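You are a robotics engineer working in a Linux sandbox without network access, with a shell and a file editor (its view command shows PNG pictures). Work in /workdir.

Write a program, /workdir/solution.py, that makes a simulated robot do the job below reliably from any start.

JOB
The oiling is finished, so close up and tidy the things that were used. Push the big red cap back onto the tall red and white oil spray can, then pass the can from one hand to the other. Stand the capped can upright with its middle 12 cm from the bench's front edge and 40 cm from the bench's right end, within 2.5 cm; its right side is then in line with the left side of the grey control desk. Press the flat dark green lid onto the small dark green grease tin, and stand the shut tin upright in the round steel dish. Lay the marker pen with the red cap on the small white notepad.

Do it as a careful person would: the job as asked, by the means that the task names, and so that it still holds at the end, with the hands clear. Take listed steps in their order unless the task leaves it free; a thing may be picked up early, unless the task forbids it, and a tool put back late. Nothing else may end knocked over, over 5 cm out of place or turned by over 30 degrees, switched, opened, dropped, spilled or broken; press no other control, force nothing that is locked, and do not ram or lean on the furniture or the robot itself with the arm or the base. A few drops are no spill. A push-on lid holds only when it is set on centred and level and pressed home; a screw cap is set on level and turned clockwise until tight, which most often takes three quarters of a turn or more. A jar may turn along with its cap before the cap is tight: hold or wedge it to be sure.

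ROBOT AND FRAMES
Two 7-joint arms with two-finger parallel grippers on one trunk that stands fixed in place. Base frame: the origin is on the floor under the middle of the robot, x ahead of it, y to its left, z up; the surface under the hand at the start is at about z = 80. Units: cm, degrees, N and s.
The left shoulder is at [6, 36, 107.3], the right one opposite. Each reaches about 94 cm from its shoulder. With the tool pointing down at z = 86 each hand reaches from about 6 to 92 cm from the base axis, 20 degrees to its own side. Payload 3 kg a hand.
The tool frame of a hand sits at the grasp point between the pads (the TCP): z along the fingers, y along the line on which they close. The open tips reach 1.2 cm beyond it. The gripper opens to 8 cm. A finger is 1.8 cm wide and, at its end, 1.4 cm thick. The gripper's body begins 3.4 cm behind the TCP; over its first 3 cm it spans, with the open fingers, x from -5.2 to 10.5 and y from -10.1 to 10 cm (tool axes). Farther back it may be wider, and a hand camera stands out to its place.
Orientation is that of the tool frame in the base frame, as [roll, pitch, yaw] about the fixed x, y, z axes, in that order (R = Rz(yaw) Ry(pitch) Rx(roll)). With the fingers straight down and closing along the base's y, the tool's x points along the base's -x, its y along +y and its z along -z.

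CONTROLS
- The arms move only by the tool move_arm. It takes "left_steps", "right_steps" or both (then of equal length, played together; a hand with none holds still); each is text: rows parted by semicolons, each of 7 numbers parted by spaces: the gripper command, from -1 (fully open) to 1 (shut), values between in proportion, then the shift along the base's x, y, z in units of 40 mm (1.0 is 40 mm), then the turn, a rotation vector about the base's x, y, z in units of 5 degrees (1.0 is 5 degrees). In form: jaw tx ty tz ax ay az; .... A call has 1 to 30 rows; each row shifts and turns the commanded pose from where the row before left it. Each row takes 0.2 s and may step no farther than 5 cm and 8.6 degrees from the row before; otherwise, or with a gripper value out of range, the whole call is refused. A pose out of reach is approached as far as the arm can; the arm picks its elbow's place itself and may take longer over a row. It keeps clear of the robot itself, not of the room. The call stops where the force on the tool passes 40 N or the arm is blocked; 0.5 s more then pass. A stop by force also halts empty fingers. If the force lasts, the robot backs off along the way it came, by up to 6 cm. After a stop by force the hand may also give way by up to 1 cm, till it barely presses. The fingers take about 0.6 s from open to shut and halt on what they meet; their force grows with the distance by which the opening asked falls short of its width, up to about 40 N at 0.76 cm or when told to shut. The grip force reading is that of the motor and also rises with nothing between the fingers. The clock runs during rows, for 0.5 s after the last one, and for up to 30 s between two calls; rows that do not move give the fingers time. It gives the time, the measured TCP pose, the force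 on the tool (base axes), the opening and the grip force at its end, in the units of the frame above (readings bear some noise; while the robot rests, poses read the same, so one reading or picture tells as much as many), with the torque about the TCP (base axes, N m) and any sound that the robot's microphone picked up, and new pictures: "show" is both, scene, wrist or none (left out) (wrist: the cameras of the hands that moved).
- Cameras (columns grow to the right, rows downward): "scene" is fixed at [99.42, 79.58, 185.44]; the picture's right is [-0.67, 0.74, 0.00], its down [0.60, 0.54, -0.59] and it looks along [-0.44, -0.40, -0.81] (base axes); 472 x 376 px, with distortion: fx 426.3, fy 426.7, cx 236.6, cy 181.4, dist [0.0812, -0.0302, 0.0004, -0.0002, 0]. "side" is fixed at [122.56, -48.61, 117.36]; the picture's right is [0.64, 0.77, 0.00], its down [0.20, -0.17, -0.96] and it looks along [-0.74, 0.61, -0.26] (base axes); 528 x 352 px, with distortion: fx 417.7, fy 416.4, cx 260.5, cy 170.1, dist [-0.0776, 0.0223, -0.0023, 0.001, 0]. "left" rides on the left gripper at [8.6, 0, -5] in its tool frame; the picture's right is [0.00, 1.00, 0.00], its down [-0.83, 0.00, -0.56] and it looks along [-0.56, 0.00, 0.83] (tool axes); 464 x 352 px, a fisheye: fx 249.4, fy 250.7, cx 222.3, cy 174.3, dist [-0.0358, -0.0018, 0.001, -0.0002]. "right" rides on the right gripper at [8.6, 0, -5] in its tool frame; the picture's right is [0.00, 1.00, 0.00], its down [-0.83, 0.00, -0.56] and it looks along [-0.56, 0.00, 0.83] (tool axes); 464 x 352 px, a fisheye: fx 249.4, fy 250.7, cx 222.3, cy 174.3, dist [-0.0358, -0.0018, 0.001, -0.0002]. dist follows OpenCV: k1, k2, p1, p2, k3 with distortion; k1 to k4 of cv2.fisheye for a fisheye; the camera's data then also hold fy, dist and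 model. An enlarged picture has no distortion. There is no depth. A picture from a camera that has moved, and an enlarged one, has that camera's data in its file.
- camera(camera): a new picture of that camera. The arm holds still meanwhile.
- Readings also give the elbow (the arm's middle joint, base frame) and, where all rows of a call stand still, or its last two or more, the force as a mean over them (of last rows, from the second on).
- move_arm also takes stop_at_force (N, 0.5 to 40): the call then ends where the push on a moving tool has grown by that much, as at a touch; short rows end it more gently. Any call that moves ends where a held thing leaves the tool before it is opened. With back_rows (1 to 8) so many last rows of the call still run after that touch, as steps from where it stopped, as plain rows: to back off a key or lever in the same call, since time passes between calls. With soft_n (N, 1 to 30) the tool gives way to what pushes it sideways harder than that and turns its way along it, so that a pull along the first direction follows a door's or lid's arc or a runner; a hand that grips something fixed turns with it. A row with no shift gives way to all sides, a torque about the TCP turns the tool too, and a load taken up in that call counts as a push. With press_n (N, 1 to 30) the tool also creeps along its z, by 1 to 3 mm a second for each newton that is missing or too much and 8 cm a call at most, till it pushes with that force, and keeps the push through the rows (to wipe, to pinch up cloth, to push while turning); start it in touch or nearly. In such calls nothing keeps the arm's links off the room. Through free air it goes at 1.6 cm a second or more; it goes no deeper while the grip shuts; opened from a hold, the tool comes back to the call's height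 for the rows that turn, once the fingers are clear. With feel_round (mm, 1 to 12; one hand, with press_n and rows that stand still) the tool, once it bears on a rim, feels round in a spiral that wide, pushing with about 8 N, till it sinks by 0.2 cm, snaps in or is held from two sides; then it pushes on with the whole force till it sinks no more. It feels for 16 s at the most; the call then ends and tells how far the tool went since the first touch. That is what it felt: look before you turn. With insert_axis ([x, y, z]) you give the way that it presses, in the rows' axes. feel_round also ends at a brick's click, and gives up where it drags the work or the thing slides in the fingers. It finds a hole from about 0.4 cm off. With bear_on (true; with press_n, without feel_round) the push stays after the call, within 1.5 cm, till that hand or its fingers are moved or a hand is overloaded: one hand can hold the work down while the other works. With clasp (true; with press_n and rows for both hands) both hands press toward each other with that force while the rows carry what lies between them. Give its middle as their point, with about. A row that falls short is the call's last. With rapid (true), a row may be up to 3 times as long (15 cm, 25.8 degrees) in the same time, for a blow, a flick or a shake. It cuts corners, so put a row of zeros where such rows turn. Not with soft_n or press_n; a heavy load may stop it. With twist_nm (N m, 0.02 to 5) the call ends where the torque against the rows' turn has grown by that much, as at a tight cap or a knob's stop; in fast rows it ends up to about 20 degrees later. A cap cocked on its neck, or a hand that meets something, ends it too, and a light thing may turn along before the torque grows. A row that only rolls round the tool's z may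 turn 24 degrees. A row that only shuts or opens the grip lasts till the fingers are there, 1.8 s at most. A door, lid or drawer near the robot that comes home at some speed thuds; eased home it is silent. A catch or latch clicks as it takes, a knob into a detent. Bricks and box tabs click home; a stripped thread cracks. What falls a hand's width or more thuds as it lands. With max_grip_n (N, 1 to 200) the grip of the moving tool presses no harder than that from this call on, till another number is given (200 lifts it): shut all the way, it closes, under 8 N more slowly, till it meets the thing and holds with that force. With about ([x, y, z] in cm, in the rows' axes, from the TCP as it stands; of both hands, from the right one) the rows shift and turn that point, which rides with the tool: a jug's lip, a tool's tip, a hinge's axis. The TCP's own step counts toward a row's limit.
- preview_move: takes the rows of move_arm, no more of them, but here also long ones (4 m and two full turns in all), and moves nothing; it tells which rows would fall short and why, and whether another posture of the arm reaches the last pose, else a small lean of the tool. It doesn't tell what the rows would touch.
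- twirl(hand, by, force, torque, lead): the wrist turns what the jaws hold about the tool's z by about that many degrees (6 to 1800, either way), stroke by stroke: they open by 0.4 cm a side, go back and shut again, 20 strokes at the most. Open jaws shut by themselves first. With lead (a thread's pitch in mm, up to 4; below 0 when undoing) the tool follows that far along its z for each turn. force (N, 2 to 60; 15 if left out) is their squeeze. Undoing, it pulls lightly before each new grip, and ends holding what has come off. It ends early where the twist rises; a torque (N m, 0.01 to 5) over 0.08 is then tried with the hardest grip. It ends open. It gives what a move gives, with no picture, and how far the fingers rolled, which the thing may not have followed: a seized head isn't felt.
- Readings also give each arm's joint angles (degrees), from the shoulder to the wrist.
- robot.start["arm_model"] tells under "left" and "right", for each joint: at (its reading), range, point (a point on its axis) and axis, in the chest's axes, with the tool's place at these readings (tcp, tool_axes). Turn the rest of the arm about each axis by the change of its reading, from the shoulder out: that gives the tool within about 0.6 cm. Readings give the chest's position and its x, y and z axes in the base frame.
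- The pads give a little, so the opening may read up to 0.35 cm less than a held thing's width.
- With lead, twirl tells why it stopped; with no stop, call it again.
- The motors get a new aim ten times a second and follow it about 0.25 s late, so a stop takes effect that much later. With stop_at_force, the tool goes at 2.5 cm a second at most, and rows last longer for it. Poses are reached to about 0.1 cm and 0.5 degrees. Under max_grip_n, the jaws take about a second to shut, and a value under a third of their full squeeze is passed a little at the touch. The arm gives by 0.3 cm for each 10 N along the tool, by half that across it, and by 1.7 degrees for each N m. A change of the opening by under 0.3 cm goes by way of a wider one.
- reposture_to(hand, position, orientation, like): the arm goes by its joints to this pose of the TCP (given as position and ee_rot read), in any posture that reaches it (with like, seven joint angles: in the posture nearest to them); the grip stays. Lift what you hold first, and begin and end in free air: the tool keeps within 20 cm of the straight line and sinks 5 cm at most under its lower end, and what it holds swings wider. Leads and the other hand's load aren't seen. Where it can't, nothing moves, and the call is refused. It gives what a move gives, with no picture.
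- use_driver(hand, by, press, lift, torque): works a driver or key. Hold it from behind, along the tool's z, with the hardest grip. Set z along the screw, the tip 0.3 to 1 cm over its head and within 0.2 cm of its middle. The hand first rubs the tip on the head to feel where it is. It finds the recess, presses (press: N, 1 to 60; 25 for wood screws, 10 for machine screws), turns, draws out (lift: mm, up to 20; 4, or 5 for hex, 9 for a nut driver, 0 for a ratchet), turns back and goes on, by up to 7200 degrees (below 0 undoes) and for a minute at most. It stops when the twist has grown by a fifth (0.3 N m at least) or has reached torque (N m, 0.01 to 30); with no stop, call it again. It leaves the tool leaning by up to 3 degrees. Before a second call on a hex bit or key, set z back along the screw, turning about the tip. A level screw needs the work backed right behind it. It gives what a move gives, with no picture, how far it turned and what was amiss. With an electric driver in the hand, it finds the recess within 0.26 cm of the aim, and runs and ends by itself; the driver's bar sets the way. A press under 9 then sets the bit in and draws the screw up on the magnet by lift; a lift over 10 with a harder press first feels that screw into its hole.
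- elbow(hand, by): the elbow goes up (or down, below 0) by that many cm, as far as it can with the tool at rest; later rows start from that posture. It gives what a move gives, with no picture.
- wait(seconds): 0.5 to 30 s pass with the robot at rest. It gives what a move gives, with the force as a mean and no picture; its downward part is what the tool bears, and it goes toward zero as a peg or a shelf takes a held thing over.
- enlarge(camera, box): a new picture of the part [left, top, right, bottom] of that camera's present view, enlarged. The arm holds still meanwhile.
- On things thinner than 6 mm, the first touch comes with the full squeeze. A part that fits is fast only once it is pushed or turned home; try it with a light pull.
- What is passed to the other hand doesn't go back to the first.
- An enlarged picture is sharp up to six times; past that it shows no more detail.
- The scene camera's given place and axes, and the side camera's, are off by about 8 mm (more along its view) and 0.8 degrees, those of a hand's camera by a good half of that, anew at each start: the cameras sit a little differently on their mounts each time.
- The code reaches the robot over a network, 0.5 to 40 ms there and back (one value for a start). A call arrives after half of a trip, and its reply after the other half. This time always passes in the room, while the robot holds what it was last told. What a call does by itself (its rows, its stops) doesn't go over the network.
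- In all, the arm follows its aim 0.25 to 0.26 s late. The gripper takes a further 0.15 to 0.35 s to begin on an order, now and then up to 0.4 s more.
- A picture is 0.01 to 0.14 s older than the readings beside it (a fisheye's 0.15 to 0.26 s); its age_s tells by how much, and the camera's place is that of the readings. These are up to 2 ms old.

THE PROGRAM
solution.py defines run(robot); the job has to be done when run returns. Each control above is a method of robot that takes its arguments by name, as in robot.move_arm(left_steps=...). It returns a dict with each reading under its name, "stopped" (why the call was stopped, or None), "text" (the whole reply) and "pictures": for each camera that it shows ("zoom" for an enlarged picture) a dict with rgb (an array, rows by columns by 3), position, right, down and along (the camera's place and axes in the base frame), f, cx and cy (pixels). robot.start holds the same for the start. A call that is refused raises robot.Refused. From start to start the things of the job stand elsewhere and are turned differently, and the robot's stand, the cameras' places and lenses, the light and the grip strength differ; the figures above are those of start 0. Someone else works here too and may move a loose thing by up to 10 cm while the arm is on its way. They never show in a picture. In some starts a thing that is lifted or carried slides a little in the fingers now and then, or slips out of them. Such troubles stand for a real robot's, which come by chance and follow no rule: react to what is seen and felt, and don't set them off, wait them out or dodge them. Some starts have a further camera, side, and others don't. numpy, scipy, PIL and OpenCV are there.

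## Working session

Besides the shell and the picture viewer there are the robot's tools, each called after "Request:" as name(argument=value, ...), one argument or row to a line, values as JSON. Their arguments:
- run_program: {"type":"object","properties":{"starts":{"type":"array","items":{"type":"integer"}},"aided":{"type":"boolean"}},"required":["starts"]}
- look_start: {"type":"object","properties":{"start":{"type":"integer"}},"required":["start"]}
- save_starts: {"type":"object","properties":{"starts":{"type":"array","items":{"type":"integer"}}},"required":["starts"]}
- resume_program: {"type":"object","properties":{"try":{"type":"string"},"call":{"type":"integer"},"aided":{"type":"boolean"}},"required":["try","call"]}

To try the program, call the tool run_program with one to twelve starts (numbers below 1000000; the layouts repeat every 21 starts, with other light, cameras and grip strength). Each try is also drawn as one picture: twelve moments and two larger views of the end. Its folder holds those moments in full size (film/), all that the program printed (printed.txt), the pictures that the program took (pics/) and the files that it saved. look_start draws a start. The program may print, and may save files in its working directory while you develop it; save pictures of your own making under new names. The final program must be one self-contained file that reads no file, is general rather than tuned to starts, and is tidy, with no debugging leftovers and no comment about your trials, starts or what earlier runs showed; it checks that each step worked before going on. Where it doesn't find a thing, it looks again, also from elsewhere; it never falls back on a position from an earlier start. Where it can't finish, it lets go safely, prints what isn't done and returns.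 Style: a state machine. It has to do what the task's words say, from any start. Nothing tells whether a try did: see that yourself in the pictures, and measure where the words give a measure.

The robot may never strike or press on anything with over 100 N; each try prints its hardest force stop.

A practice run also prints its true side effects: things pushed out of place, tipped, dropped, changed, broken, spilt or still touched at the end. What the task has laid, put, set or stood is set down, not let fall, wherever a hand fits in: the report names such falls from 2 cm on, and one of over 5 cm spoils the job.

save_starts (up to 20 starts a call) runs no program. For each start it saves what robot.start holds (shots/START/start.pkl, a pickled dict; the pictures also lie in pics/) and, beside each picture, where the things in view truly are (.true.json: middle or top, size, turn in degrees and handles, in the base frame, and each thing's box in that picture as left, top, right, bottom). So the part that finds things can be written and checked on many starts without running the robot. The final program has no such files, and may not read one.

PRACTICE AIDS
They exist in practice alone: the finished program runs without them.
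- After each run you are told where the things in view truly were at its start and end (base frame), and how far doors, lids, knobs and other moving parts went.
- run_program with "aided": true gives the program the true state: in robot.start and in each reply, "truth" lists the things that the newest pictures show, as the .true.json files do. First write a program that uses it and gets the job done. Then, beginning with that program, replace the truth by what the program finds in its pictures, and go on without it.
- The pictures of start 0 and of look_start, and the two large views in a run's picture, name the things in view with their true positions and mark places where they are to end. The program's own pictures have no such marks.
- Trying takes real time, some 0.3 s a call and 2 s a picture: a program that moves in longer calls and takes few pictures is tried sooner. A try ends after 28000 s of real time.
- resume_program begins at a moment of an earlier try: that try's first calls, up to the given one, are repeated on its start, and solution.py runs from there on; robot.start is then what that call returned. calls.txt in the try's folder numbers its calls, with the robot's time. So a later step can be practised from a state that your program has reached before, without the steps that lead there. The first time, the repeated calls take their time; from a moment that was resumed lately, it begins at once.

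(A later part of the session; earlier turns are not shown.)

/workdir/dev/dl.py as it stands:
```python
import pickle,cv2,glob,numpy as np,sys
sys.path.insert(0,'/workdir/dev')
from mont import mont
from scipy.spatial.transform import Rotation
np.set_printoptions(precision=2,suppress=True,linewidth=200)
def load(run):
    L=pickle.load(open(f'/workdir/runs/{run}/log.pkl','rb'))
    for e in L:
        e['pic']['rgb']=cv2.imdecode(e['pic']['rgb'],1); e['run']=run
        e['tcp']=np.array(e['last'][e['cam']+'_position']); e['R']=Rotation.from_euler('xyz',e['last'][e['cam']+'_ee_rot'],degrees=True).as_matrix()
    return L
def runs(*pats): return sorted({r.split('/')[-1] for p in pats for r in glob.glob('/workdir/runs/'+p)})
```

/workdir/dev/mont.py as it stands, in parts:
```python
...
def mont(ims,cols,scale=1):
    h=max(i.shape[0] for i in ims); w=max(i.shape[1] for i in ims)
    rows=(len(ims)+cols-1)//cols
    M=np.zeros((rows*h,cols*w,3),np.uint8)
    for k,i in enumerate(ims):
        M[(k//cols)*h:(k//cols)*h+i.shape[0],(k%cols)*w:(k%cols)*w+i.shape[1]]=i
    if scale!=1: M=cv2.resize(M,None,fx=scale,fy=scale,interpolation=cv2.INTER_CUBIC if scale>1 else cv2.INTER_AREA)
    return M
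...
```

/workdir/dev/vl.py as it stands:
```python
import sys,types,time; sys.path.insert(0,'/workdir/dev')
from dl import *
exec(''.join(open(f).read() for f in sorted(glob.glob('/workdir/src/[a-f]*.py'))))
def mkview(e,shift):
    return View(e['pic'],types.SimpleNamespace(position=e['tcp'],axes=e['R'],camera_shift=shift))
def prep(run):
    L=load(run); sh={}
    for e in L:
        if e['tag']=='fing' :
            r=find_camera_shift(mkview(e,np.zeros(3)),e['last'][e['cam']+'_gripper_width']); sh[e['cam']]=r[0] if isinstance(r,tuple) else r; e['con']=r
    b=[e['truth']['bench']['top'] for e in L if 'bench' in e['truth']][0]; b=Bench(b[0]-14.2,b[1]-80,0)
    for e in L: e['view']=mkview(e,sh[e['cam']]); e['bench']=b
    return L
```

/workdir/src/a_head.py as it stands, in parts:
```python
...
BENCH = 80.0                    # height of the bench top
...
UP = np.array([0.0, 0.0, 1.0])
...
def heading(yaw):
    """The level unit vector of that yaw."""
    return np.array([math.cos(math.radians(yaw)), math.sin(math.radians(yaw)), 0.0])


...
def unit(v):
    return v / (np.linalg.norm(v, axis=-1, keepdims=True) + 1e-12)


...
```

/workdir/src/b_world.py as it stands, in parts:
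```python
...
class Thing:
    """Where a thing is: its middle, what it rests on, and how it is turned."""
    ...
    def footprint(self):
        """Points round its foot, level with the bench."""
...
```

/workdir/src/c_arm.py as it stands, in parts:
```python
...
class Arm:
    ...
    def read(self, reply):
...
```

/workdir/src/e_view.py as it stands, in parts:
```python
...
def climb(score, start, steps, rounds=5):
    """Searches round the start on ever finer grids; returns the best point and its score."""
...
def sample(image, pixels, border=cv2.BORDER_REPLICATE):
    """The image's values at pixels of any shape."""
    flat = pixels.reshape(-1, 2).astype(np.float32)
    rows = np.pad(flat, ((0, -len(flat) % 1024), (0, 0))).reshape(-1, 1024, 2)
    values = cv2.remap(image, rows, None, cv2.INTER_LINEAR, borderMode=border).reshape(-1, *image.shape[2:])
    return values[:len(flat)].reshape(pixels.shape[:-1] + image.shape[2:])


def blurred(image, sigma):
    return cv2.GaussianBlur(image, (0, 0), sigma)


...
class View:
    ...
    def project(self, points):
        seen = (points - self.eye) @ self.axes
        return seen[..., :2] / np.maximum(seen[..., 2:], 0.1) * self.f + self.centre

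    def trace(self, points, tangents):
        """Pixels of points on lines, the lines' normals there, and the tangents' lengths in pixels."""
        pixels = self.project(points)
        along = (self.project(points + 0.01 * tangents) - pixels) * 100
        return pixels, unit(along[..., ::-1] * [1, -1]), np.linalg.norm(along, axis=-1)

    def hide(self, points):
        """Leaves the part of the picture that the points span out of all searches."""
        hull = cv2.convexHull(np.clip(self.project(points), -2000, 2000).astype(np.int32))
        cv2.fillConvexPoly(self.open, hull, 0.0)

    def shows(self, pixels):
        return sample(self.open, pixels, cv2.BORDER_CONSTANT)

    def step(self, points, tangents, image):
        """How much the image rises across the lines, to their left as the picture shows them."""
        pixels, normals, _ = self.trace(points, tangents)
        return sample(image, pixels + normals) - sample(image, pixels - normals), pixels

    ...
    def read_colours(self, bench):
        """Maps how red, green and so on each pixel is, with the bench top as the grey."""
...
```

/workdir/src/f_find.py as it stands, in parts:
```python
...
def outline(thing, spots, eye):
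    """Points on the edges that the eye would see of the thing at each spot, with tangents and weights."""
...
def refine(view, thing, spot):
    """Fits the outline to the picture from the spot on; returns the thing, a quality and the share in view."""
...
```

```bash
cd /workdir && cat dev/tr.sh; dev/tr.sh 009_start8 78 100 260; dev/tr.sh 009_start4 36 62 260
```

```text
#!/bin/bash
# tr.sh run from to
awk -v a=$2 -v b=$3 '$1>=a && $1<=b' /workdir/runs/$1/trace.txt | sed -E 's/ j\[[^]]*\]//; s/insert_axis.: \[0, 0, -1\]//' | cut -c1-${4:-300}
78 t164.6 right n1 {} -> [68.96, 2.74, 86.61] [-179.9, 0.4, 164.7] w4.56 F[1.0, -0.7, -0.3] T[-0.05, 0.02, 0.02]  
79 t165.9 right n13 {'stop_at_force': 3.0} -> [69.01, 2.75, 86.35] [-179.9, 0.4, 164.7] w4.56 F[0.0, 0.6, 1.2] T[-0.02, 0.02, -0.01] stopped in row 4 (right hand): the force on the tool changed by as much as was asked; the commanded pose now lies on the row's 
80 t168.1 right n8 {'press_n': 6, '} -> [68.99, 2.79, 86.34] [-179.9, 0.5, 164.7] w4.56 F[0.35, -0.22, 5.39] T[0.01, 0.1, 0.0]  
81 t170.2 right n8 {'press_n': 12, '} -> [69.02, 2.81, 86.32] [-179.8, 0.5, 164.7] w4.56 F[-1.13, -0.92, 10.99] T[-0.13, 0.11, -0.02]  
82 t172.3 right n8 {'press_n': 22, '} -> [69.11, 2.87, 86.29] [-179.7, 0.7, 164.7] w4.57 F[-4.09, -2.84, 20.65] T[-0.33, 0.19, 0.0]  
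83 t173.4 left n3 {} -> [42.07, 46.13, 109.98] [-179.9, -0.1, 179.6] w7.99 F[-0.14, -0.12, -0.07] T[0.03, 0.02, 0.01]  
84 t174.6 right n3 {} -> [69.16, 2.9, 86.29] [-179.8, 0.8, 164.7] w4.57 F[-2.12, -1.77, 20.76] T[-0.3, 0.15, -0.01]  
85 cam scene
86 cam left
87 cam right
36 t96.8 left n1 {} -> [66.16, 18.0, 98.92] [-179.9, 0.3, 150.5] w6.50 F[-0.2, -0.6, 0.1] T[0.01, 0.01, -0.01]  
37 t98.8 left n6 {'stop_at_force': 4.0} -> [66.16, 17.98, 96.09] [-179.9, 0.3, 150.4] w6.50 F[0.3, -0.2, -0.9] T[-0.02, 0.01, -0.02] stopped in row 6 (left hand): the force on the tool changed by as much as was asked; the commanded pose now lies on the row's l
38 t101.0 left n8 {'press_n': 10, '} -> [66.23, 17.96, 96.06] [180.0, 0.4, 150.4] w6.50 F[-2.44, 1.05, 9.17] T[0.03, 0.09, 0.03]  
39 t103.1 left n8 {'press_n': 20, '} -> [66.26, 17.97, 95.95] [179.9, 0.7, 150.4] w6.50 F[-4.42, 1.66, 18.21] T[0.08, 0.08, -0.01]  {'heard': 'snap'}
40 t103.9 left n1 {} -> [66.1, 18.04, 96.69] [180.0, 0.1, 150.4] w6.50 F[0.3, 0.0, -3.2] T[0.0, -0.02, 0.01]  
41 t104.6 left n1 {} -> [66.35, 17.97, 98.22] [180.0, 0.6, 150.4] w6.50 F[0.3, -0.3, -2.9] T[-0.01, 0.01, 0.0]  
42 t109.3 left n20 {} -> [56.07, -10.09, 99.17] [-179.8, 0.6, 90.0] w6.49 F[0.3, 0.5, -2.6] T[-0.02, 0.01, 0.0]  
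43 t115.4 right n27 {} -> [55.9, -24.46, 93.79] [45.6, -89.5, -135.9] w7.97 F[0.5, 0.2, -0.1] T[-0.04, -0.01, 0.0]  
44 pic right offer
45 t116.6 right n3 {} -> [55.88, -16.52, 90.82] [42.2, -89.6, -132.5] w7.97 F[1.0, 0.4, -0.6] T[-0.01, 0.01, 0.03]  
46 t119.5 right n12 {'stop_at_force': 5.0} -> [55.85, -10.51, 90.81] [50.9, -89.7, -141.1] w7.97 F[-0.1, 0.2, -0.3] T[0.02, 0.02, -0.03]  
47 t121.2 right n1 {} -> [55.9, -10.5, 90.79] [19.6, -89.8, -109.9] w6.52 F[1.52, 0.12, -0.01] T[-0.01, 0.08, 0.0]  
48 t122.1 left n1 {} -> [56.07, -10.06, 99.13] [-179.9, 0.7, 89.9] w7.97 F[-1.03, -0.06, -0.94] T[0.0, -0.04, 0.03]  
49 t123.0 left n2 {} -> [56.29, -10.07, 104.26] [-179.9, 0.7, 90.0] w7.97 F[-0.4, 0.1, 0.1] T[0.0, -0.01, 0.01]  
50 t127.7 left n20 {} -> [42.13, 46.07, 110.29] [180.0, 0.1, 179.6] w7.97 F[-0.17, 0.85, 0.22] T[-0.04, -0.01, 0.04]  
51 t129.9 right n8 {'stop_at_force': 3.0} -> [55.99, -10.42, 87.55] [56.7, -89.6, -147.1] w6.52 F[0.5, 0.6, -0.3] T[0.05, -0.14, 0.0] stopped in row 8 (right hand): the force on the tool changed by as much as was asked; the commanded pose now lies on the row's
52 t131.1 right n1 {} -> [55.91, -10.49, 87.54] [58.3, -89.5, -148.7] w7.98 F[0.44, 0.03, -0.34] T[0.0, 0.0, -0.02]  
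53 t132.7 right n5 {} -> [56.02, -17.67, 88.23] [-78.7, -89.8, -11.2] w7.98 F[0.0, 0.0, -1.4] T[0.01, -0.01, 0.02]  
54 pic right stood
55 t134.5 right n5 {} -> [55.87, -25.49, 102.26] [-115.2, -89.7, 25.2] w7.98 F[0.4, -0.4, 0.6] T[-0.02, -0.01, 0.04]  
56 t140.1 right n24 {} -> [41.84, -46.1, 110.06] [-179.8, 0.0, 179.9] w7.98 F[-0.1, -0.16, 0.22] T[0.04, 0.03, 0.0]  
57 t144.9 left n21 {} -> [64.29, 5.96, 87.78] [-179.8, 0.2, 164.8] w6.86 F[0.4, 0.6, 0.6] T[0.0, 0.0, 0.0]  
58 t145.6 left n1 {} -> [64.02, 5.9, 87.24] [179.6, -0.2, 164.8] w6.86 F[-0.6, 0.0, 0.1] T[0.01, 0.03, 0.01]  
59 pic left again lid
60 t146.6 left n1 {} -> [64.09, 5.77, 83.8] [179.6, -0.2, 164.8] w6.86 F[-0.3, 0.0, 0.8] T[-0.01, -0.01, -0.01]  
61 t148.5 left n5 {'stop_at_force': 5.0} -> [63.96, 5.87, 81.25] [179.7, -0.2, 164.8] w6.86 F[0.9, 0.6, 0.3] T[-0.01, 0.0, 0.04] stopped in row 5 (left hand): the force on the tool changed by as much as was asked; the commanded pose now lies on the row's line,
62 t149.2 left n1 {} -> [64.12, 5.91, 81.39] [-179.9, 0.2, 164.8] w6.86 F[-0.2, 0.4, -0.1] T[0.0, 0.04, -0.05]  
```

```bash
cd /workdir && for r in runs/005_start21 runs/005_start42 runs/005_start63 runs/005_start84 runs/005_start105 runs/007_start5 runs/007_start8 runs/007_start9 runs/007_start29; do echo == $r; grep -v "^EXTRA {'stopped\|^STOP stopped in row\|^fine" $r/printed.txt | cut -c1-260 | tail -n 12; done; grep -n "feel_round" -B6 -A6 runs/005_start21/solution.py | head -60
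```

```text
== runs/005_start21
CASE 0.2 0 1
touch [66.96 -7.01 81.21] [-0.1, 0.3, 0.1]
grip right 1 4.58 39.3 [1.4, 0.2, -0.2] 16.6
[68.23  5.43 88.95] ([68.2, 5.4, 88.1], 0) ([68.1, 5.5, 82.5], 0)
([68.2, 5.5, 85.8], 0) ([68.1, 5.5, 82.5], 0)
touch [68.39  5.51 86.34] [-0.1, 0.3, 0.2]
([68.3, 5.5, 85.5], 0) ([68.1, 5.5, 82.5], 0)
EXTRA {'the right tool went since the first touch': [-0.56, -0.05, -0.66], 'heard': 'snap', 'stopped in row 10 (right hand)': 'it sank and bears again, or is held from two sides; the commanded pose is now the measured one'}
pressed [67.83  5.49 85.65] [-1.0, -0.3, 1.4] [-0.01, -0.03, 0.03] 32.0
([67.8, 5.5, 84.8], 0) ([67.8, 5.5, 82.5], 0)
[67.91, 5.52, 88.62] [0.1, -0.3, -1.6]
END ([67.8, 5.5, 87.8], 1) ([67.8, 5.5, 85.5], 1)
== runs/005_start42
CASE 0.2 0 0
touch [66.99 -6.9  81.22] [0.2, 0.3, 0.1]
grip right 1 4.58 39.8 [1.2, 0.9, -0.3] 12.5
[68.28  5.45 89.02] ([68.3, 5.5, 88.1], 0) ([68.1, 5.5, 82.5], 0)
([68.3, 5.4, 85.9], 0) ([68.1, 5.5, 82.5], 0)
touch [68.23  5.4  86.32] [-0.7, -0.3, -0.1]
([68.3, 5.4, 85.5], 0) ([68.1, 5.5, 82.5], 0)
p10 [68.34  5.46 86.26] [-1.3, -1.1, 10.5]
pressed [68.49  5.51 86.19] [-3.1, -3.2, 21.0] [0.21, 0.18, -0.02] 25.0
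([68.5, 5.5, 85.3], 5) ([68.2, 5.6, 82.5], 1)
[68.27, 5.39, 87.89] [0.4, -0.1, -0.4]
END ([68.3, 5.4, 87.0], 5) ([68.1, 5.4, 82.5], 0)
== runs/005_start63
CASE 0.2 90 0
touch [67.   -7.02 81.24] [0.8, -0.6, 0.1]
grip right 1 4.56 36.1 [-0.1, 0.0, 0.5] 13.6
[68.21  5.37 88.95] ([68.2, 5.4, 88.1], 0) ([68.1, 5.5, 82.5], 0)
([68.1, 5.7, 85.8], 0) ([68.1, 5.5, 82.5], 0)
touch [68.11  5.66 86.35] [0.9, -0.6, -0.5]
([68.1, 5.7, 85.5], 0) ([68.1, 5.5, 82.5], 0)
p10 [68.16  5.69 86.33] [-0.2, -1.5, 10.5]
pressed [68.26  5.78 86.29] [-3.9, -4.5, 21.5] [-0.43, 0.06, -0.02] 24.1
([68.2, 5.8, 85.4], 0) ([68.2, 5.6, 82.5], 0)
[68.08, 5.67, 87.99] [0.2, -0.9, -0.7]
END ([68.0, 5.7, 87.1], 1) ([68.0, 5.4, 82.5], 0)
== runs/005_start84
CASE 0.3 90 1
touch [67.11 -7.04 81.24] [-0.4, 0.3, -0.7]
grip right 1 4.57 39.5 [-0.1, -0.1, 0.5] 13.4
[68.03  5.46 88.95] ([68.1, 5.5, 88.0], 0) ([68.1, 5.5, 82.5], 0)
([68.1, 5.7, 85.9], 0) ([68.1, 5.5, 82.5], 0)
touch [68.03  5.78 86.34] [0.9, -0.5, 0.2]
([68.1, 5.8, 85.5], 0) ([68.1, 5.5, 82.5], 0)
EXTRA {'the right tool went since the first touch': [-0.27, -0.52, 0.0]}
pressed [67.85  5.28 86.31] [1.6, -0.1, 7.6] [-0.1, -0.01, -0.01] 38.8
([67.9, 5.3, 85.4], 0) ([67.9, 5.0, 82.5], 0)
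[67.6, 5.32, 88.71] [-0.4, 0.0, -0.1]
END ([67.6, 5.3, 87.9], 0) ([67.9, 5.0, 82.5], 0)
== runs/005_start105
CASE 0.2 90 0
touch [66.97 -7.03 81.23] [0.1, 0.1, -0.1]
grip right 1 4.59 28.5 [0.2, 0.3, -0.7] 13.3
[68.18  5.4  89.17] ([68.2, 5.4, 88.3], 0) ([68.1, 5.5, 82.5], 0)
([68.2, 5.7, 85.9], 0) ([68.1, 5.5, 82.5], 0)
touch [68.09  5.72 86.34] [-0.5, 0.5, 1.3]
([68.1, 5.7, 85.5], 0) ([68.1, 5.5, 82.5], 0)
p10 [68.16  5.77 86.34] [-1.9, -1.6, 10.0]
pressed [68.28  5.88 86.29] [-3.4, -1.8, 21.6] [-0.3, 0.02, -0.03] 23.7
([68.3, 5.9, 85.4], 0) ([68.2, 5.6, 82.5], 0)
[68.13, 5.76, 87.94] [0.3, -0.4, 0.7]
END ([68.2, 5.7, 87.1], 0) ([68.1, 5.5, 82.5], 0)
== runs/007_start5
CASE 0.1 0
[-0.02 -0.02  0.03] ([76.0, 2.5, 85.7], 0) ([75.9, 2.5, 82.5], 0)
touch [-0.03 -0.03 -0.23] [0.7, 0.0, 0.1]
pressed 6 [ 0.01  0.   -0.27] [-0.52, -0.5, 5.14] [-0.13, 0.02, 0.0]
HEARD snap
pressed 12 [ 0.02  0.13 -1.06] [-1.57, -1.4, 8.11] [-0.07, 0.02, -0.01]
pressed 22 [ 0.1   0.13 -1.48] [-3.32, -2.16, 18.64] [-0.18, 0.07, 0.0]
([76.0, 2.7, 84.8], 0) ([76.0, 2.7, 82.5], 0)
== runs/007_start8
CASE 0.0 180
[ 0.01 -0.01  0.02] ([68.9, 2.7, 85.8], 0) ([68.9, 2.7, 82.5], 0)
touch [-0.07  0.   -0.88] [-0.5, -0.2, 0.9]
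pressed 6 [-0.02  0.04 -0.9 ] [-0.79, -0.96, 5.31] [0.03, 0.03, -0.02]
HEARD snap
pressed 12 [-0.01  0.05 -1.01] [-2.0, -1.7, 10.51] [0.04, 0.11, -0.02]
pressed 22 [ 0.08  0.11 -1.03] [-4.35, -3.18, 20.49] [-0.02, 0.07, -0.03]
([69.0, 2.8, 84.8], 0) ([69.0, 2.8, 82.5], 0)
== runs/007_start9
CASE 0.1 180
[ 0.01  0.03 -0.02] ([75.8, 4.6, 85.7], 0) ([75.9, 4.6, 82.5], 0)
touch [-0.08  0.09 -0.32] [-0.6, 0.1, 0.7]
pressed 6 [ 0.03  0.06 -0.32] [-1.52, -0.12, 5.28] [-0.14, -0.04, -0.02]
pressed 12 [ 0.03  0.03 -0.39] [-1.22, -0.11, 10.71] [-0.23, -0.02, -0.02]
HEARD snap
pressed 22 [ 0.12  0.03 -1.04] [-1.94, -2.11, 18.2] [-0.16, 0.03, 0.0]
([75.9, 4.7, 84.8], 0) ([75.9, 4.7, 82.5], 0)
== runs/007_start29
CASE 0.06 0
[-0.    0.01 -0.03] ([68.8, 2.7, 85.7], 0) ([68.8, 2.7, 82.5], 0)
touch [ 0.06  0.1  -0.83] [0.7, 0.4, 1.0]
pressed 6 [ 0.08  0.11 -0.85] [-0.59, -0.79, 4.96] [-0.01, 0.03, 0.03]
HEARD snap
pressed 12 [ 0.11  0.11 -0.96] [-1.74, -1.35, 10.59] [-0.03, 0.06, 0.04]
pressed 22 [ 0.2   0.19 -0.94] [-5.35, -3.57, 20.9] [-0.13, 0.08, -0.02]
([69.1, 2.9, 84.8], 0) ([69.0, 2.8, 82.5], 0)
91-    inh=np.array(b.truth['grease tin lid']['centre'])-p
92-    tgt=np.array([tin[0]-inh[0]+off*math.cos(math.radians(ang)),tin[1]-inh[1]+off*math.sin(math.radians(ang)),85.85-inh[2]])
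93-    b.go(h,tgt,DOWN); b.fine(h,tgt,DOWN); b.shot(h,[130,170,330,350]); print(b.T('grease tin lid'),b.T('grease tin'))
94-    b.go(h,tgt-[0,0,1.5],DOWN,step=0.15,stop_at_force=3); print('touch',b.pose(h)[0],b.last['right_wrist_force'])
95-    b.shot(h); print(b.T('grease tin lid'),b.T('grease tin'))
96-    if feel:
97:        r=b.play(h,[[1,0,0,0,0,0,0]]*10,press_n=22,feel_round=5)
98-    else:
99-        b.play(h,[[1,0,0,0,0,0,0]]*10,press_n=10); print('p10',b.pose(h)[0],b.last['right_wrist_force'])
100-        r=b.play(h,[[1,0,0,0,0,0,0]]*10,press_n=22)
101-    print('pressed',b.pose(h)[0],r['right_wrist_force'],r['right_wrist_torque'],r['t'])
102-    b.shot(h,[130,170,330,350]); print(b.T('grease tin lid'),b.T('grease tin'))
103-    p,_=b.pose(h)
```

```bash
cd /workdir && cat > dev/t2.py <<'E'
import sys; sys.path.insert(0,'/workdir/dev')
from vl import *
import re
D=[]; ims=[]
for r in runs(*sys.argv[1:]):
    L=prep(r); tr=open(f'runs/{r}/trace.txt').read().split('\n')
    for e in L:
        if e['tag']!='align': continue
        v=e['view']; b=e['bench']
        # grip height
        z0=None
        for k in range(e['n']-1,0,-1):
            m=re.search(r'-> \[([^]]*)\].* w([\d.]+) ',tr[k-1])
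            if m and e['cam'] in tr[k-1]:
                if float(m[2])>5.2: break
                z0=float(m[1].split(',')[2])
        lt,tt=e['truth']['lid']['centre'],e['truth']['tin']['centre']
        v.read_colours(b)
        lid=Thing('lid',*e['tcp'][:2],floor=BENCH+e['tcp'][2]-z0)
        op=v.open.copy()
        for s in(-1,1):
            v.hide(v.tcp+np.array([[x,s*y,z] for x in(-1,1) for y in(2.2,5) for z in(1.3,-4)])@v.tool.T)
        lid,ql,_=refine(v,lid,np.r_[lid.xy,0])
        fp=lid.footprint(); c=fp.mean(0); fp=fp+unit(fp-c)*.1
        v.hide(np.vstack([fp+(lid.floor-BENCH-.1)*UP,fp+(lid.floor-BENCH+.9)*UP]))
        tin,qt,st=refine(v,Thing('tin',*e['tcp'][:2]),np.r_[e['tcp'][:2],0])
        A=v.tool[:2,:2]
        el,et=(lid.xy-lt[:2])@A,(tin.xy-tt[:2])@A
        D.append(np.r_[el,et,et-el]); print(r,e['n'],'%.2f %.2f'%(z0,lid.floor-(lt[2]-.45)),el,et,et-el,'%.2f %.2f %.2f'%(ql,qt,st))
        if len(ims)<12 and e['tcp'][2]>87.3:
            im=cv2.resize(e['pic']['rgb'][...,::-1],None,fx=2,fy=2,interpolation=cv2.INTER_CUBIC); im=np.clip(im*1.5,0,255).astype(np.uint8)
            for th,col in((lid,(0,0,255)),(tin,(255,255,0))):
                P,T,W=outline(th,np.array([[th.x,th.y,0]]),v.eye)
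                for p,w in zip(v.project(P[0]),W[0]):
                    if w>0: cv2.circle(im,tuple(np.round(p*2+.5).astype(int)),2,col,-1)
            ims.append(im[50:700,180:760])
D=np.array(D); print(D.mean(0),D.std(0))
cv2.imwrite('dev/a.png',mont(ims[:6],3,.9))
E
python3 dev/t2.py '009_*' '008_*'
```

```text
008_start0 76 81.35 -0.04 [-0.23 -0.  ] [-0.13  0.02] [0.1  0.03] 0.84 0.37 0.67
009_start1 67 81.34 0.01 [-0.03  0.01] [ 0.01 -0.03] [ 0.04 -0.04] 0.89 0.24 0.70
009_start1 69 81.34 0.01 [ 0.03 -0.  ] [0. 0.] [-0.02  0.01] 0.90 0.65 0.63
009_start1 71 81.34 -0.06 [ 0.04 -0.01] [-0.04 -0.01] [-0.08 -0.  ] 0.89 0.65 0.57
009_start10 66 81.43 -0.01 [ 0.04 -0.03] [0.07 0.06] [0.03 0.1 ] 0.86 0.36 0.64
009_start10 68 81.43 -0.03 [ 0.06 -0.06] [ 0.01 -0.04] [-0.05  0.01] 0.83 0.67 0.62
009_start10 70 81.43 -0.01 [ 0.04 -0.03] [ 0.04 -0.06] [-0.01 -0.02] 0.78 0.66 0.58
009_start2 65 81.43 -0.02 [-0.11  0.06] [0.01 0.05] [ 0.13 -0.01] 0.80 0.57 0.66
009_start2 67 81.43 -0.09 [-0.1  -0.02] [-0.08  0.07] [0.03 0.1 ] 0.87 0.65 0.62
009_start2 69 81.43 -0.03 [-0.03 -0.03] [ 0.08 -0.01] [0.11 0.02] 0.84 0.65 0.62
009_start4 67 81.37 -0.04 [-0.2  -0.05] [-0.23 -0.06] [-0.03 -0.01] 0.87 0.35 0.66
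009_start4 69 81.37 -0.04 [-0.26 -0.1 ] [-0.12 -0.06] [0.14 0.04] 0.86 0.61 0.65
009_start4 71 81.37 -0.06 [-0.28 -0.09] [-0.17 -0.1 ] [ 0.11 -0.01] 0.89 0.64 0.56
009_start5 65 81.35 -0.03 [-0.19 -0.03] [-0.39  0.  ] [-0.2   0.03] 0.83 0.55 0.62
009_start5 67 81.35 0.00 [-0.15 -0.04] [-0.15 -0.04] [0. 0.] 0.84 0.61 0.59
009_start5 69 81.35 -0.05 [-0.25 -0.06] [-0.14 -0.04] [0.11 0.02] 0.87 0.61 0.49
009_start6 65 81.33 0.01 [-0.02  0.08] [0.   0.08] [0.02 0.01] 0.75 0.64 0.66
009_start6 67 81.33 -0.02 [0.08 0.08] [0.03 0.05] [-0.04 -0.04] 0.78 0.66 0.58
009_start6 69 81.33 0.02 [0.07 0.06] [-0.01  0.06] [-0.08  0.01] 0.72 0.66 0.48
009_start8 73 81.34 -0.02 [-0.05 -0.05] [-0.02 -0.03] [0.03 0.02] 0.78 0.34 0.65
009_start8 75 81.34 0.03 [0.03 0.03] [-0.04  0.05] [-0.07  0.02] 0.76 0.59 0.59
009_start8 77 81.34 0.03 [0.01 0.06] [-0.01  0.01] [-0.01 -0.05] 0.73 0.61 0.49
009_start9 72 81.37 -0.03 [-0.05 -0.06] [-0.1  -0.11] [-0.05 -0.05] 0.79 0.60 0.60
009_start9 74 81.37 0.02 [-0.   -0.02] [-0.05 -0.05] [-0.05 -0.03] 0.85 0.60 0.55
009_start9 76 81.37 -0.04 [-0.   -0.07] [ 0.02 -0.02] [0.02 0.05] 0.83 0.60 0.53
[-0.06 -0.02 -0.06 -0.01  0.01  0.01] [0.11 0.05 0.1  0.05 0.08 0.04]
```

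View /workdir/dev/a.png

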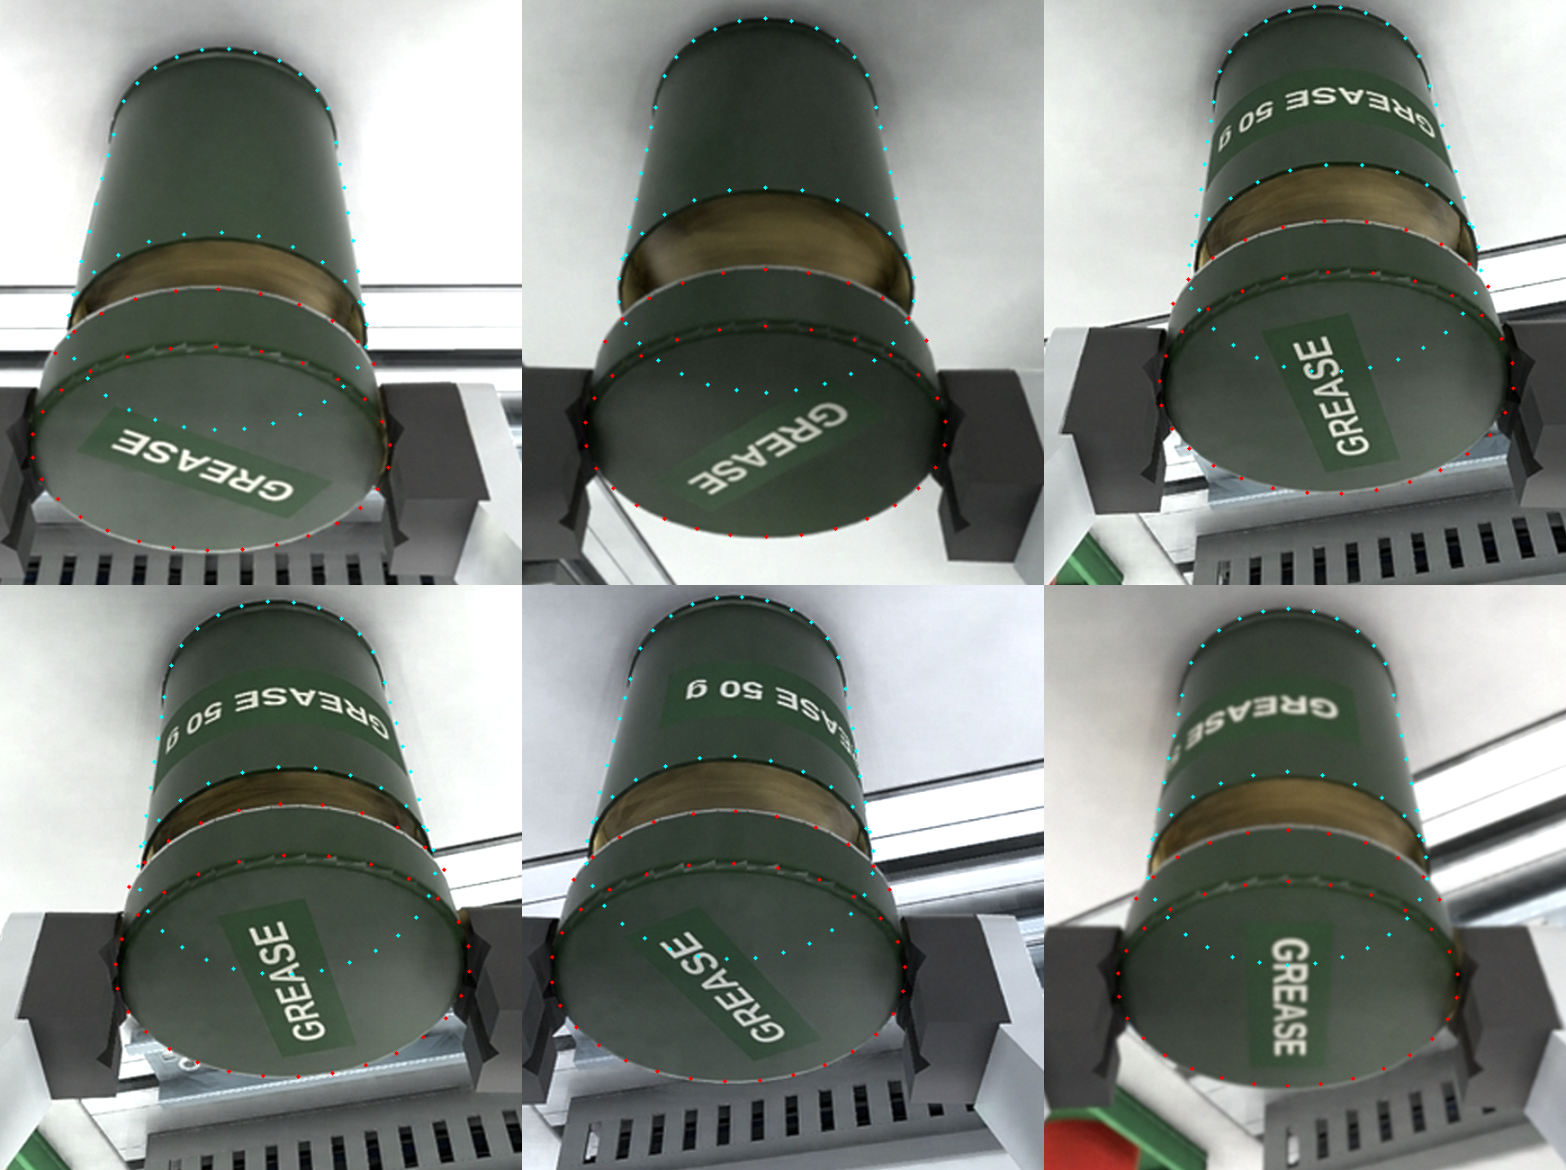

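```bash
cd /workdir && cat > dev/t2.py <<'E'
import sys; sys.path.insert(0,'/workdir/dev')
from vl import *
import re
D={}; ims=[]
def arc(view,xy,z,radius,image,sign,span=70,ridge=False):
    toward=math.degrees(math.atan2(*(view.eye[:2]-xy)[::-1]))
    out=np.array([heading(toward+a) for a in np.arange(-span,span+1,3)]); tang=np.cross(UP,out)
    def score(xys):
        P=np.c_[xys,np.full(len(xys),z)][:,None]+radius*out
        if ridge:
            px,n,_=view.trace(P,tang); return sign*(2*sample(image,px)-sample(image,px+2.5*n)-sample(image,px-2.5*n)).mean(1)
        return sign*view.step(P,tang,image)[0].mean(1)
    g=xy+np.mgrid[-.6:.61:.04,-.6:.61:.04].reshape(2,-1).T
    return climb(score,g[score(g).argmax()],.02,3)
for r in runs(*sys.argv[1:]):
    L=prep(r); tr=open(f'runs/{r}/trace.txt').read().split('\n')
    for e in L:
        if e['tag']!='align': continue
        v=e['view']; b=e['bench']
        z0=None
        for k in range(e['n']-1,0,-1):
            m=re.search(r'-> \[([^]]*)\].* w([\d.]+) ',tr[k-1])
            if m and e['cam'] in tr[k-1]:
                if float(m[2])>5.2: break
                z0=float(m[1].split(',')[2])
        lt,tt=np.array(e['truth']['lid']['centre']),np.array(e['truth']['tin']['centre'])
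        zl=BENCH+e['tcp'][2]-z0
        if zl<85.5: continue
        rg=blurred(v.shade[...,0]-v.shade[...,1],1.5); gr=blurred(v.shade.mean(2),1.0); rr=blurred(v.shade[...,0],1.)
        A=v.tool[:2,:2]; xy=e['tcp'][:2]
        l1=arc(v,xy,zl,2.35,rg,-1,60); t1=arc(v,xy,85,2.2,rg,1,60)
        l2=arc(v,xy,zl,2.33,gr,1,70,True); t2=arc(v,xy,85,2.22,gr,-1,65,True)
        l3=arc(v,xy,zl,2.35,rg,1,60); t3=arc(v,xy,85,2.2,rg,-1,60)
        s='%s %d gap %.2f'%(r,e['n'],zl-85)
        for k,(l,t) in dict(a=(l1,t1),b=(l2,t2),c=(l3,t3)).items():
            d=(t[0]-l[0]-(tt-lt)[:2])@A; D.setdefault(k,[]).append(d); s+=' | %s %.3f %.3f'%(d,l[1],t[1])
        print(s)
for k in D: print(k,np.mean(D[k],0),np.std(D[k],0))
E
python3 dev/t2.py '009_*' '008_*'
```

```text
008_start0 76 gap 1.01 | [-0.04  0.08] 0.049 0.063 | [-0.05  0.08] 0.479 0.434 | [ 0.04 -0.26] 0.033 0.004
009_start1 67 gap 1.36 | [-0.05 -0.01] 0.041 0.056 | [-0.08 -0.01] 0.413 0.358 | [-1.79 -0.73] 0.005 0.005
009_start1 69 gap 0.86 | [-0.05  0.02] 0.042 0.053 | [-0.08  0.02] 0.483 0.399 | [-1.26  0.04] 0.029 0.040
009_start10 66 gap 1.24 | [0.06 0.11] 0.043 0.064 | [0.04 0.11] 0.434 0.486 | [-1.53 -0.56] 0.012 0.008
009_start10 68 gap 0.92 | [-0.05  0.02] 0.046 0.065 | [-0.06  0.02] 0.531 0.565 | [-1.16  0.08] 0.036 0.043
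009_start10 70 gap 0.54 | [ 0.   -0.01] 0.044 0.064 | [0.   0.03] 0.589 0.562 | [-0.64 -0.16] 0.042 0.046
009_start2 65 gap 1.33 | [0.07 0.  ] 0.048 0.067 | [ 0.04 -0.01] 0.380 0.540 | [-1.3  -0.59] 0.030 0.006
009_start2 67 gap 0.86 | [0.01 0.1 ] 0.049 0.068 | [-0.    0.08] 0.495 0.545 | [-1.09 -0.12] 0.036 0.041
009_start4 67 gap 1.31 | [-0.15  0.04] 0.048 0.066 | [-0.19  0.02] 0.354 0.316 | [ 0.16 -0.11] 0.033 0.037
009_start4 69 gap 0.81 | [0.02 0.05] 0.047 0.065 | [-0.01  0.04] 0.406 0.297 | [-1.18 -0.25] 0.038 0.045
009_start5 65 gap 1.02 | [-0.32  0.04] 0.049 0.067 | [-0.33  0.04] 0.589 0.509 | [ 0.48 -0.05] 0.037 0.028
009_start5 67 gap 0.65 | [-0.06  0.01] 0.046 0.067 | [-0.08 -0.01] 0.629 0.543 | [-0.79 -0.13] 0.040 0.047
009_start6 65 gap 1.16 | [-0.04  0.04] 0.036 0.057 | [-0.08  0.01] 0.396 0.376 | [-1.46  0.27] 0.022 0.024
009_start6 67 gap 0.73 | [-0.01  0.01] 0.035 0.056 | [-0.04 -0.02] 0.471 0.361 | [-0.92 -0.12] 0.030 0.037
009_start8 73 gap 1.03 | [-0.    0.04] 0.052 0.065 | [-0.05  0.02] 0.333 0.281 | [-1.47 -0.31] 0.022 0.027
009_start8 75 gap 0.68 | [-0.01 -0.01] 0.044 0.061 | [-0.08 -0.01] 0.413 0.310 | [-0.87  0.02] 0.038 0.046
009_start9 72 gap 1.32 | [-0.17 -0.06] 0.041 0.060 | [-0.21 -0.09] 0.362 0.414 | [-1.06  0.14] 0.031 0.012
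009_start9 74 gap 0.87 | [-0.04 -0.04] 0.039 0.062 | [-0.08 -0.05] 0.441 0.433 | [-0.85 -0.17] 0.037 0.036
a [-0.05  0.02] [0.09 0.04]
b [-0.07  0.01] [0.09 0.05]
c [-0.93 -0.17] [0.59 0.25]
```

```bash
cd /workdir && cat > dev/t3.py <<'E'
import sys; sys.path.insert(0,'/workdir/dev')
from vl import *
ims=[]; ims2=[]
for r in runs('009_*'):
    for e in prep(r):
        v=e['view']
        held={'base can':'cap','base tin':'lid','base dish':'tin','base pad':'pen'}.get(e['tag'])
        if held and held in e['truth']:
            t=e['truth'][held]; print(r,held,(np.array(t['centre'])-e['tcp'])@v.tool,t['tilt'])
        if 'can' in e['truth'] and e['n']<45 and e['tag'] in('base can','survey','again cap'):
            c=e['truth']['can']['centre']; th=Thing('can',c[0],c[1])
            P,T,W=outline(th,np.array([[th.x,th.y,0]]),v.eye); px=v.project(P[0])
            if v.shows(px).mean()<.7: continue
            im=cv2.resize(e['pic']['rgb'][...,::-1],None,fx=2,fy=2,interpolation=cv2.INTER_CUBIC)
            for p,w in zip(px,W[0]):
                if w>0: cv2.circle(im,tuple(np.round(p*2+.5).astype(int)),2,(0,255,255),-1)
            m=np.clip((px.min(0)+px.max(0)).astype(int)-190,0,928-380)
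            (ims if e['tag']=='base can' else ims2).append(im[m[1]:m[1]+380,m[0]:m[0]+380])
print(len(ims),len(ims2))
cv2.imwrite('dev/a.png',mont(ims[:4]+ims2[:8],4,1))
E
python3 dev/t3.py
```

```text
009_start1 cap [-0.01 -0.    0.61] 0
009_start1 lid [0.07 0.01 0.88] 0
009_start1 tin [ 0.16 -0.05  0.79] 0
009_start10 cap [-0.08 -0.05  0.74] 0
009_start10 lid [-0.07  0.05  1.  ] 0
009_start10 tin [0.17 0.04 0.54] 0
009_start10 pen [-0.14 -0.16  0.41] 3
009_start2 cap [0.01 0.05 0.8 ] 0
009_start2 lid [0.02 0.03 0.97] 0
009_start2 tin [0.   0.01 0.76] 0
009_start4 cap [-0.08 -0.07  0.64] 0
009_start4 lid [0.05 0.03 0.88] 0
009_start4 tin [-0.03 -0.04  0.83] 0
009_start4 pen [0.05 0.13 0.64] 4
009_start5 cap [ 0.1  -0.01  0.58] 0
009_start5 lid [-0.03 -0.02  0.87] 0
009_start5 tin [-0.01  0.01  0.74] 0
009_start5 pen [-0.1   0.17  0.62] 2
009_start6 cap [-0.11  0.01  0.74] 0
009_start6 lid [0.01 0.01 0.86] 0
009_start6 tin [0.1  0.04 0.57] 0
009_start8 cap [0.06 0.03 0.78] 0
009_start8 lid [0.11 0.01 0.9 ] 0
009_start9 cap [-0.11  0.01  0.72] 0
009_start9 lid [ 0.11 -0.05  0.93] 0
009_start9 tin [ 0.01 -0.03  0.82] 0
009_start9 pen [ 0.05 -0.13  0.52] 3
8 12
```

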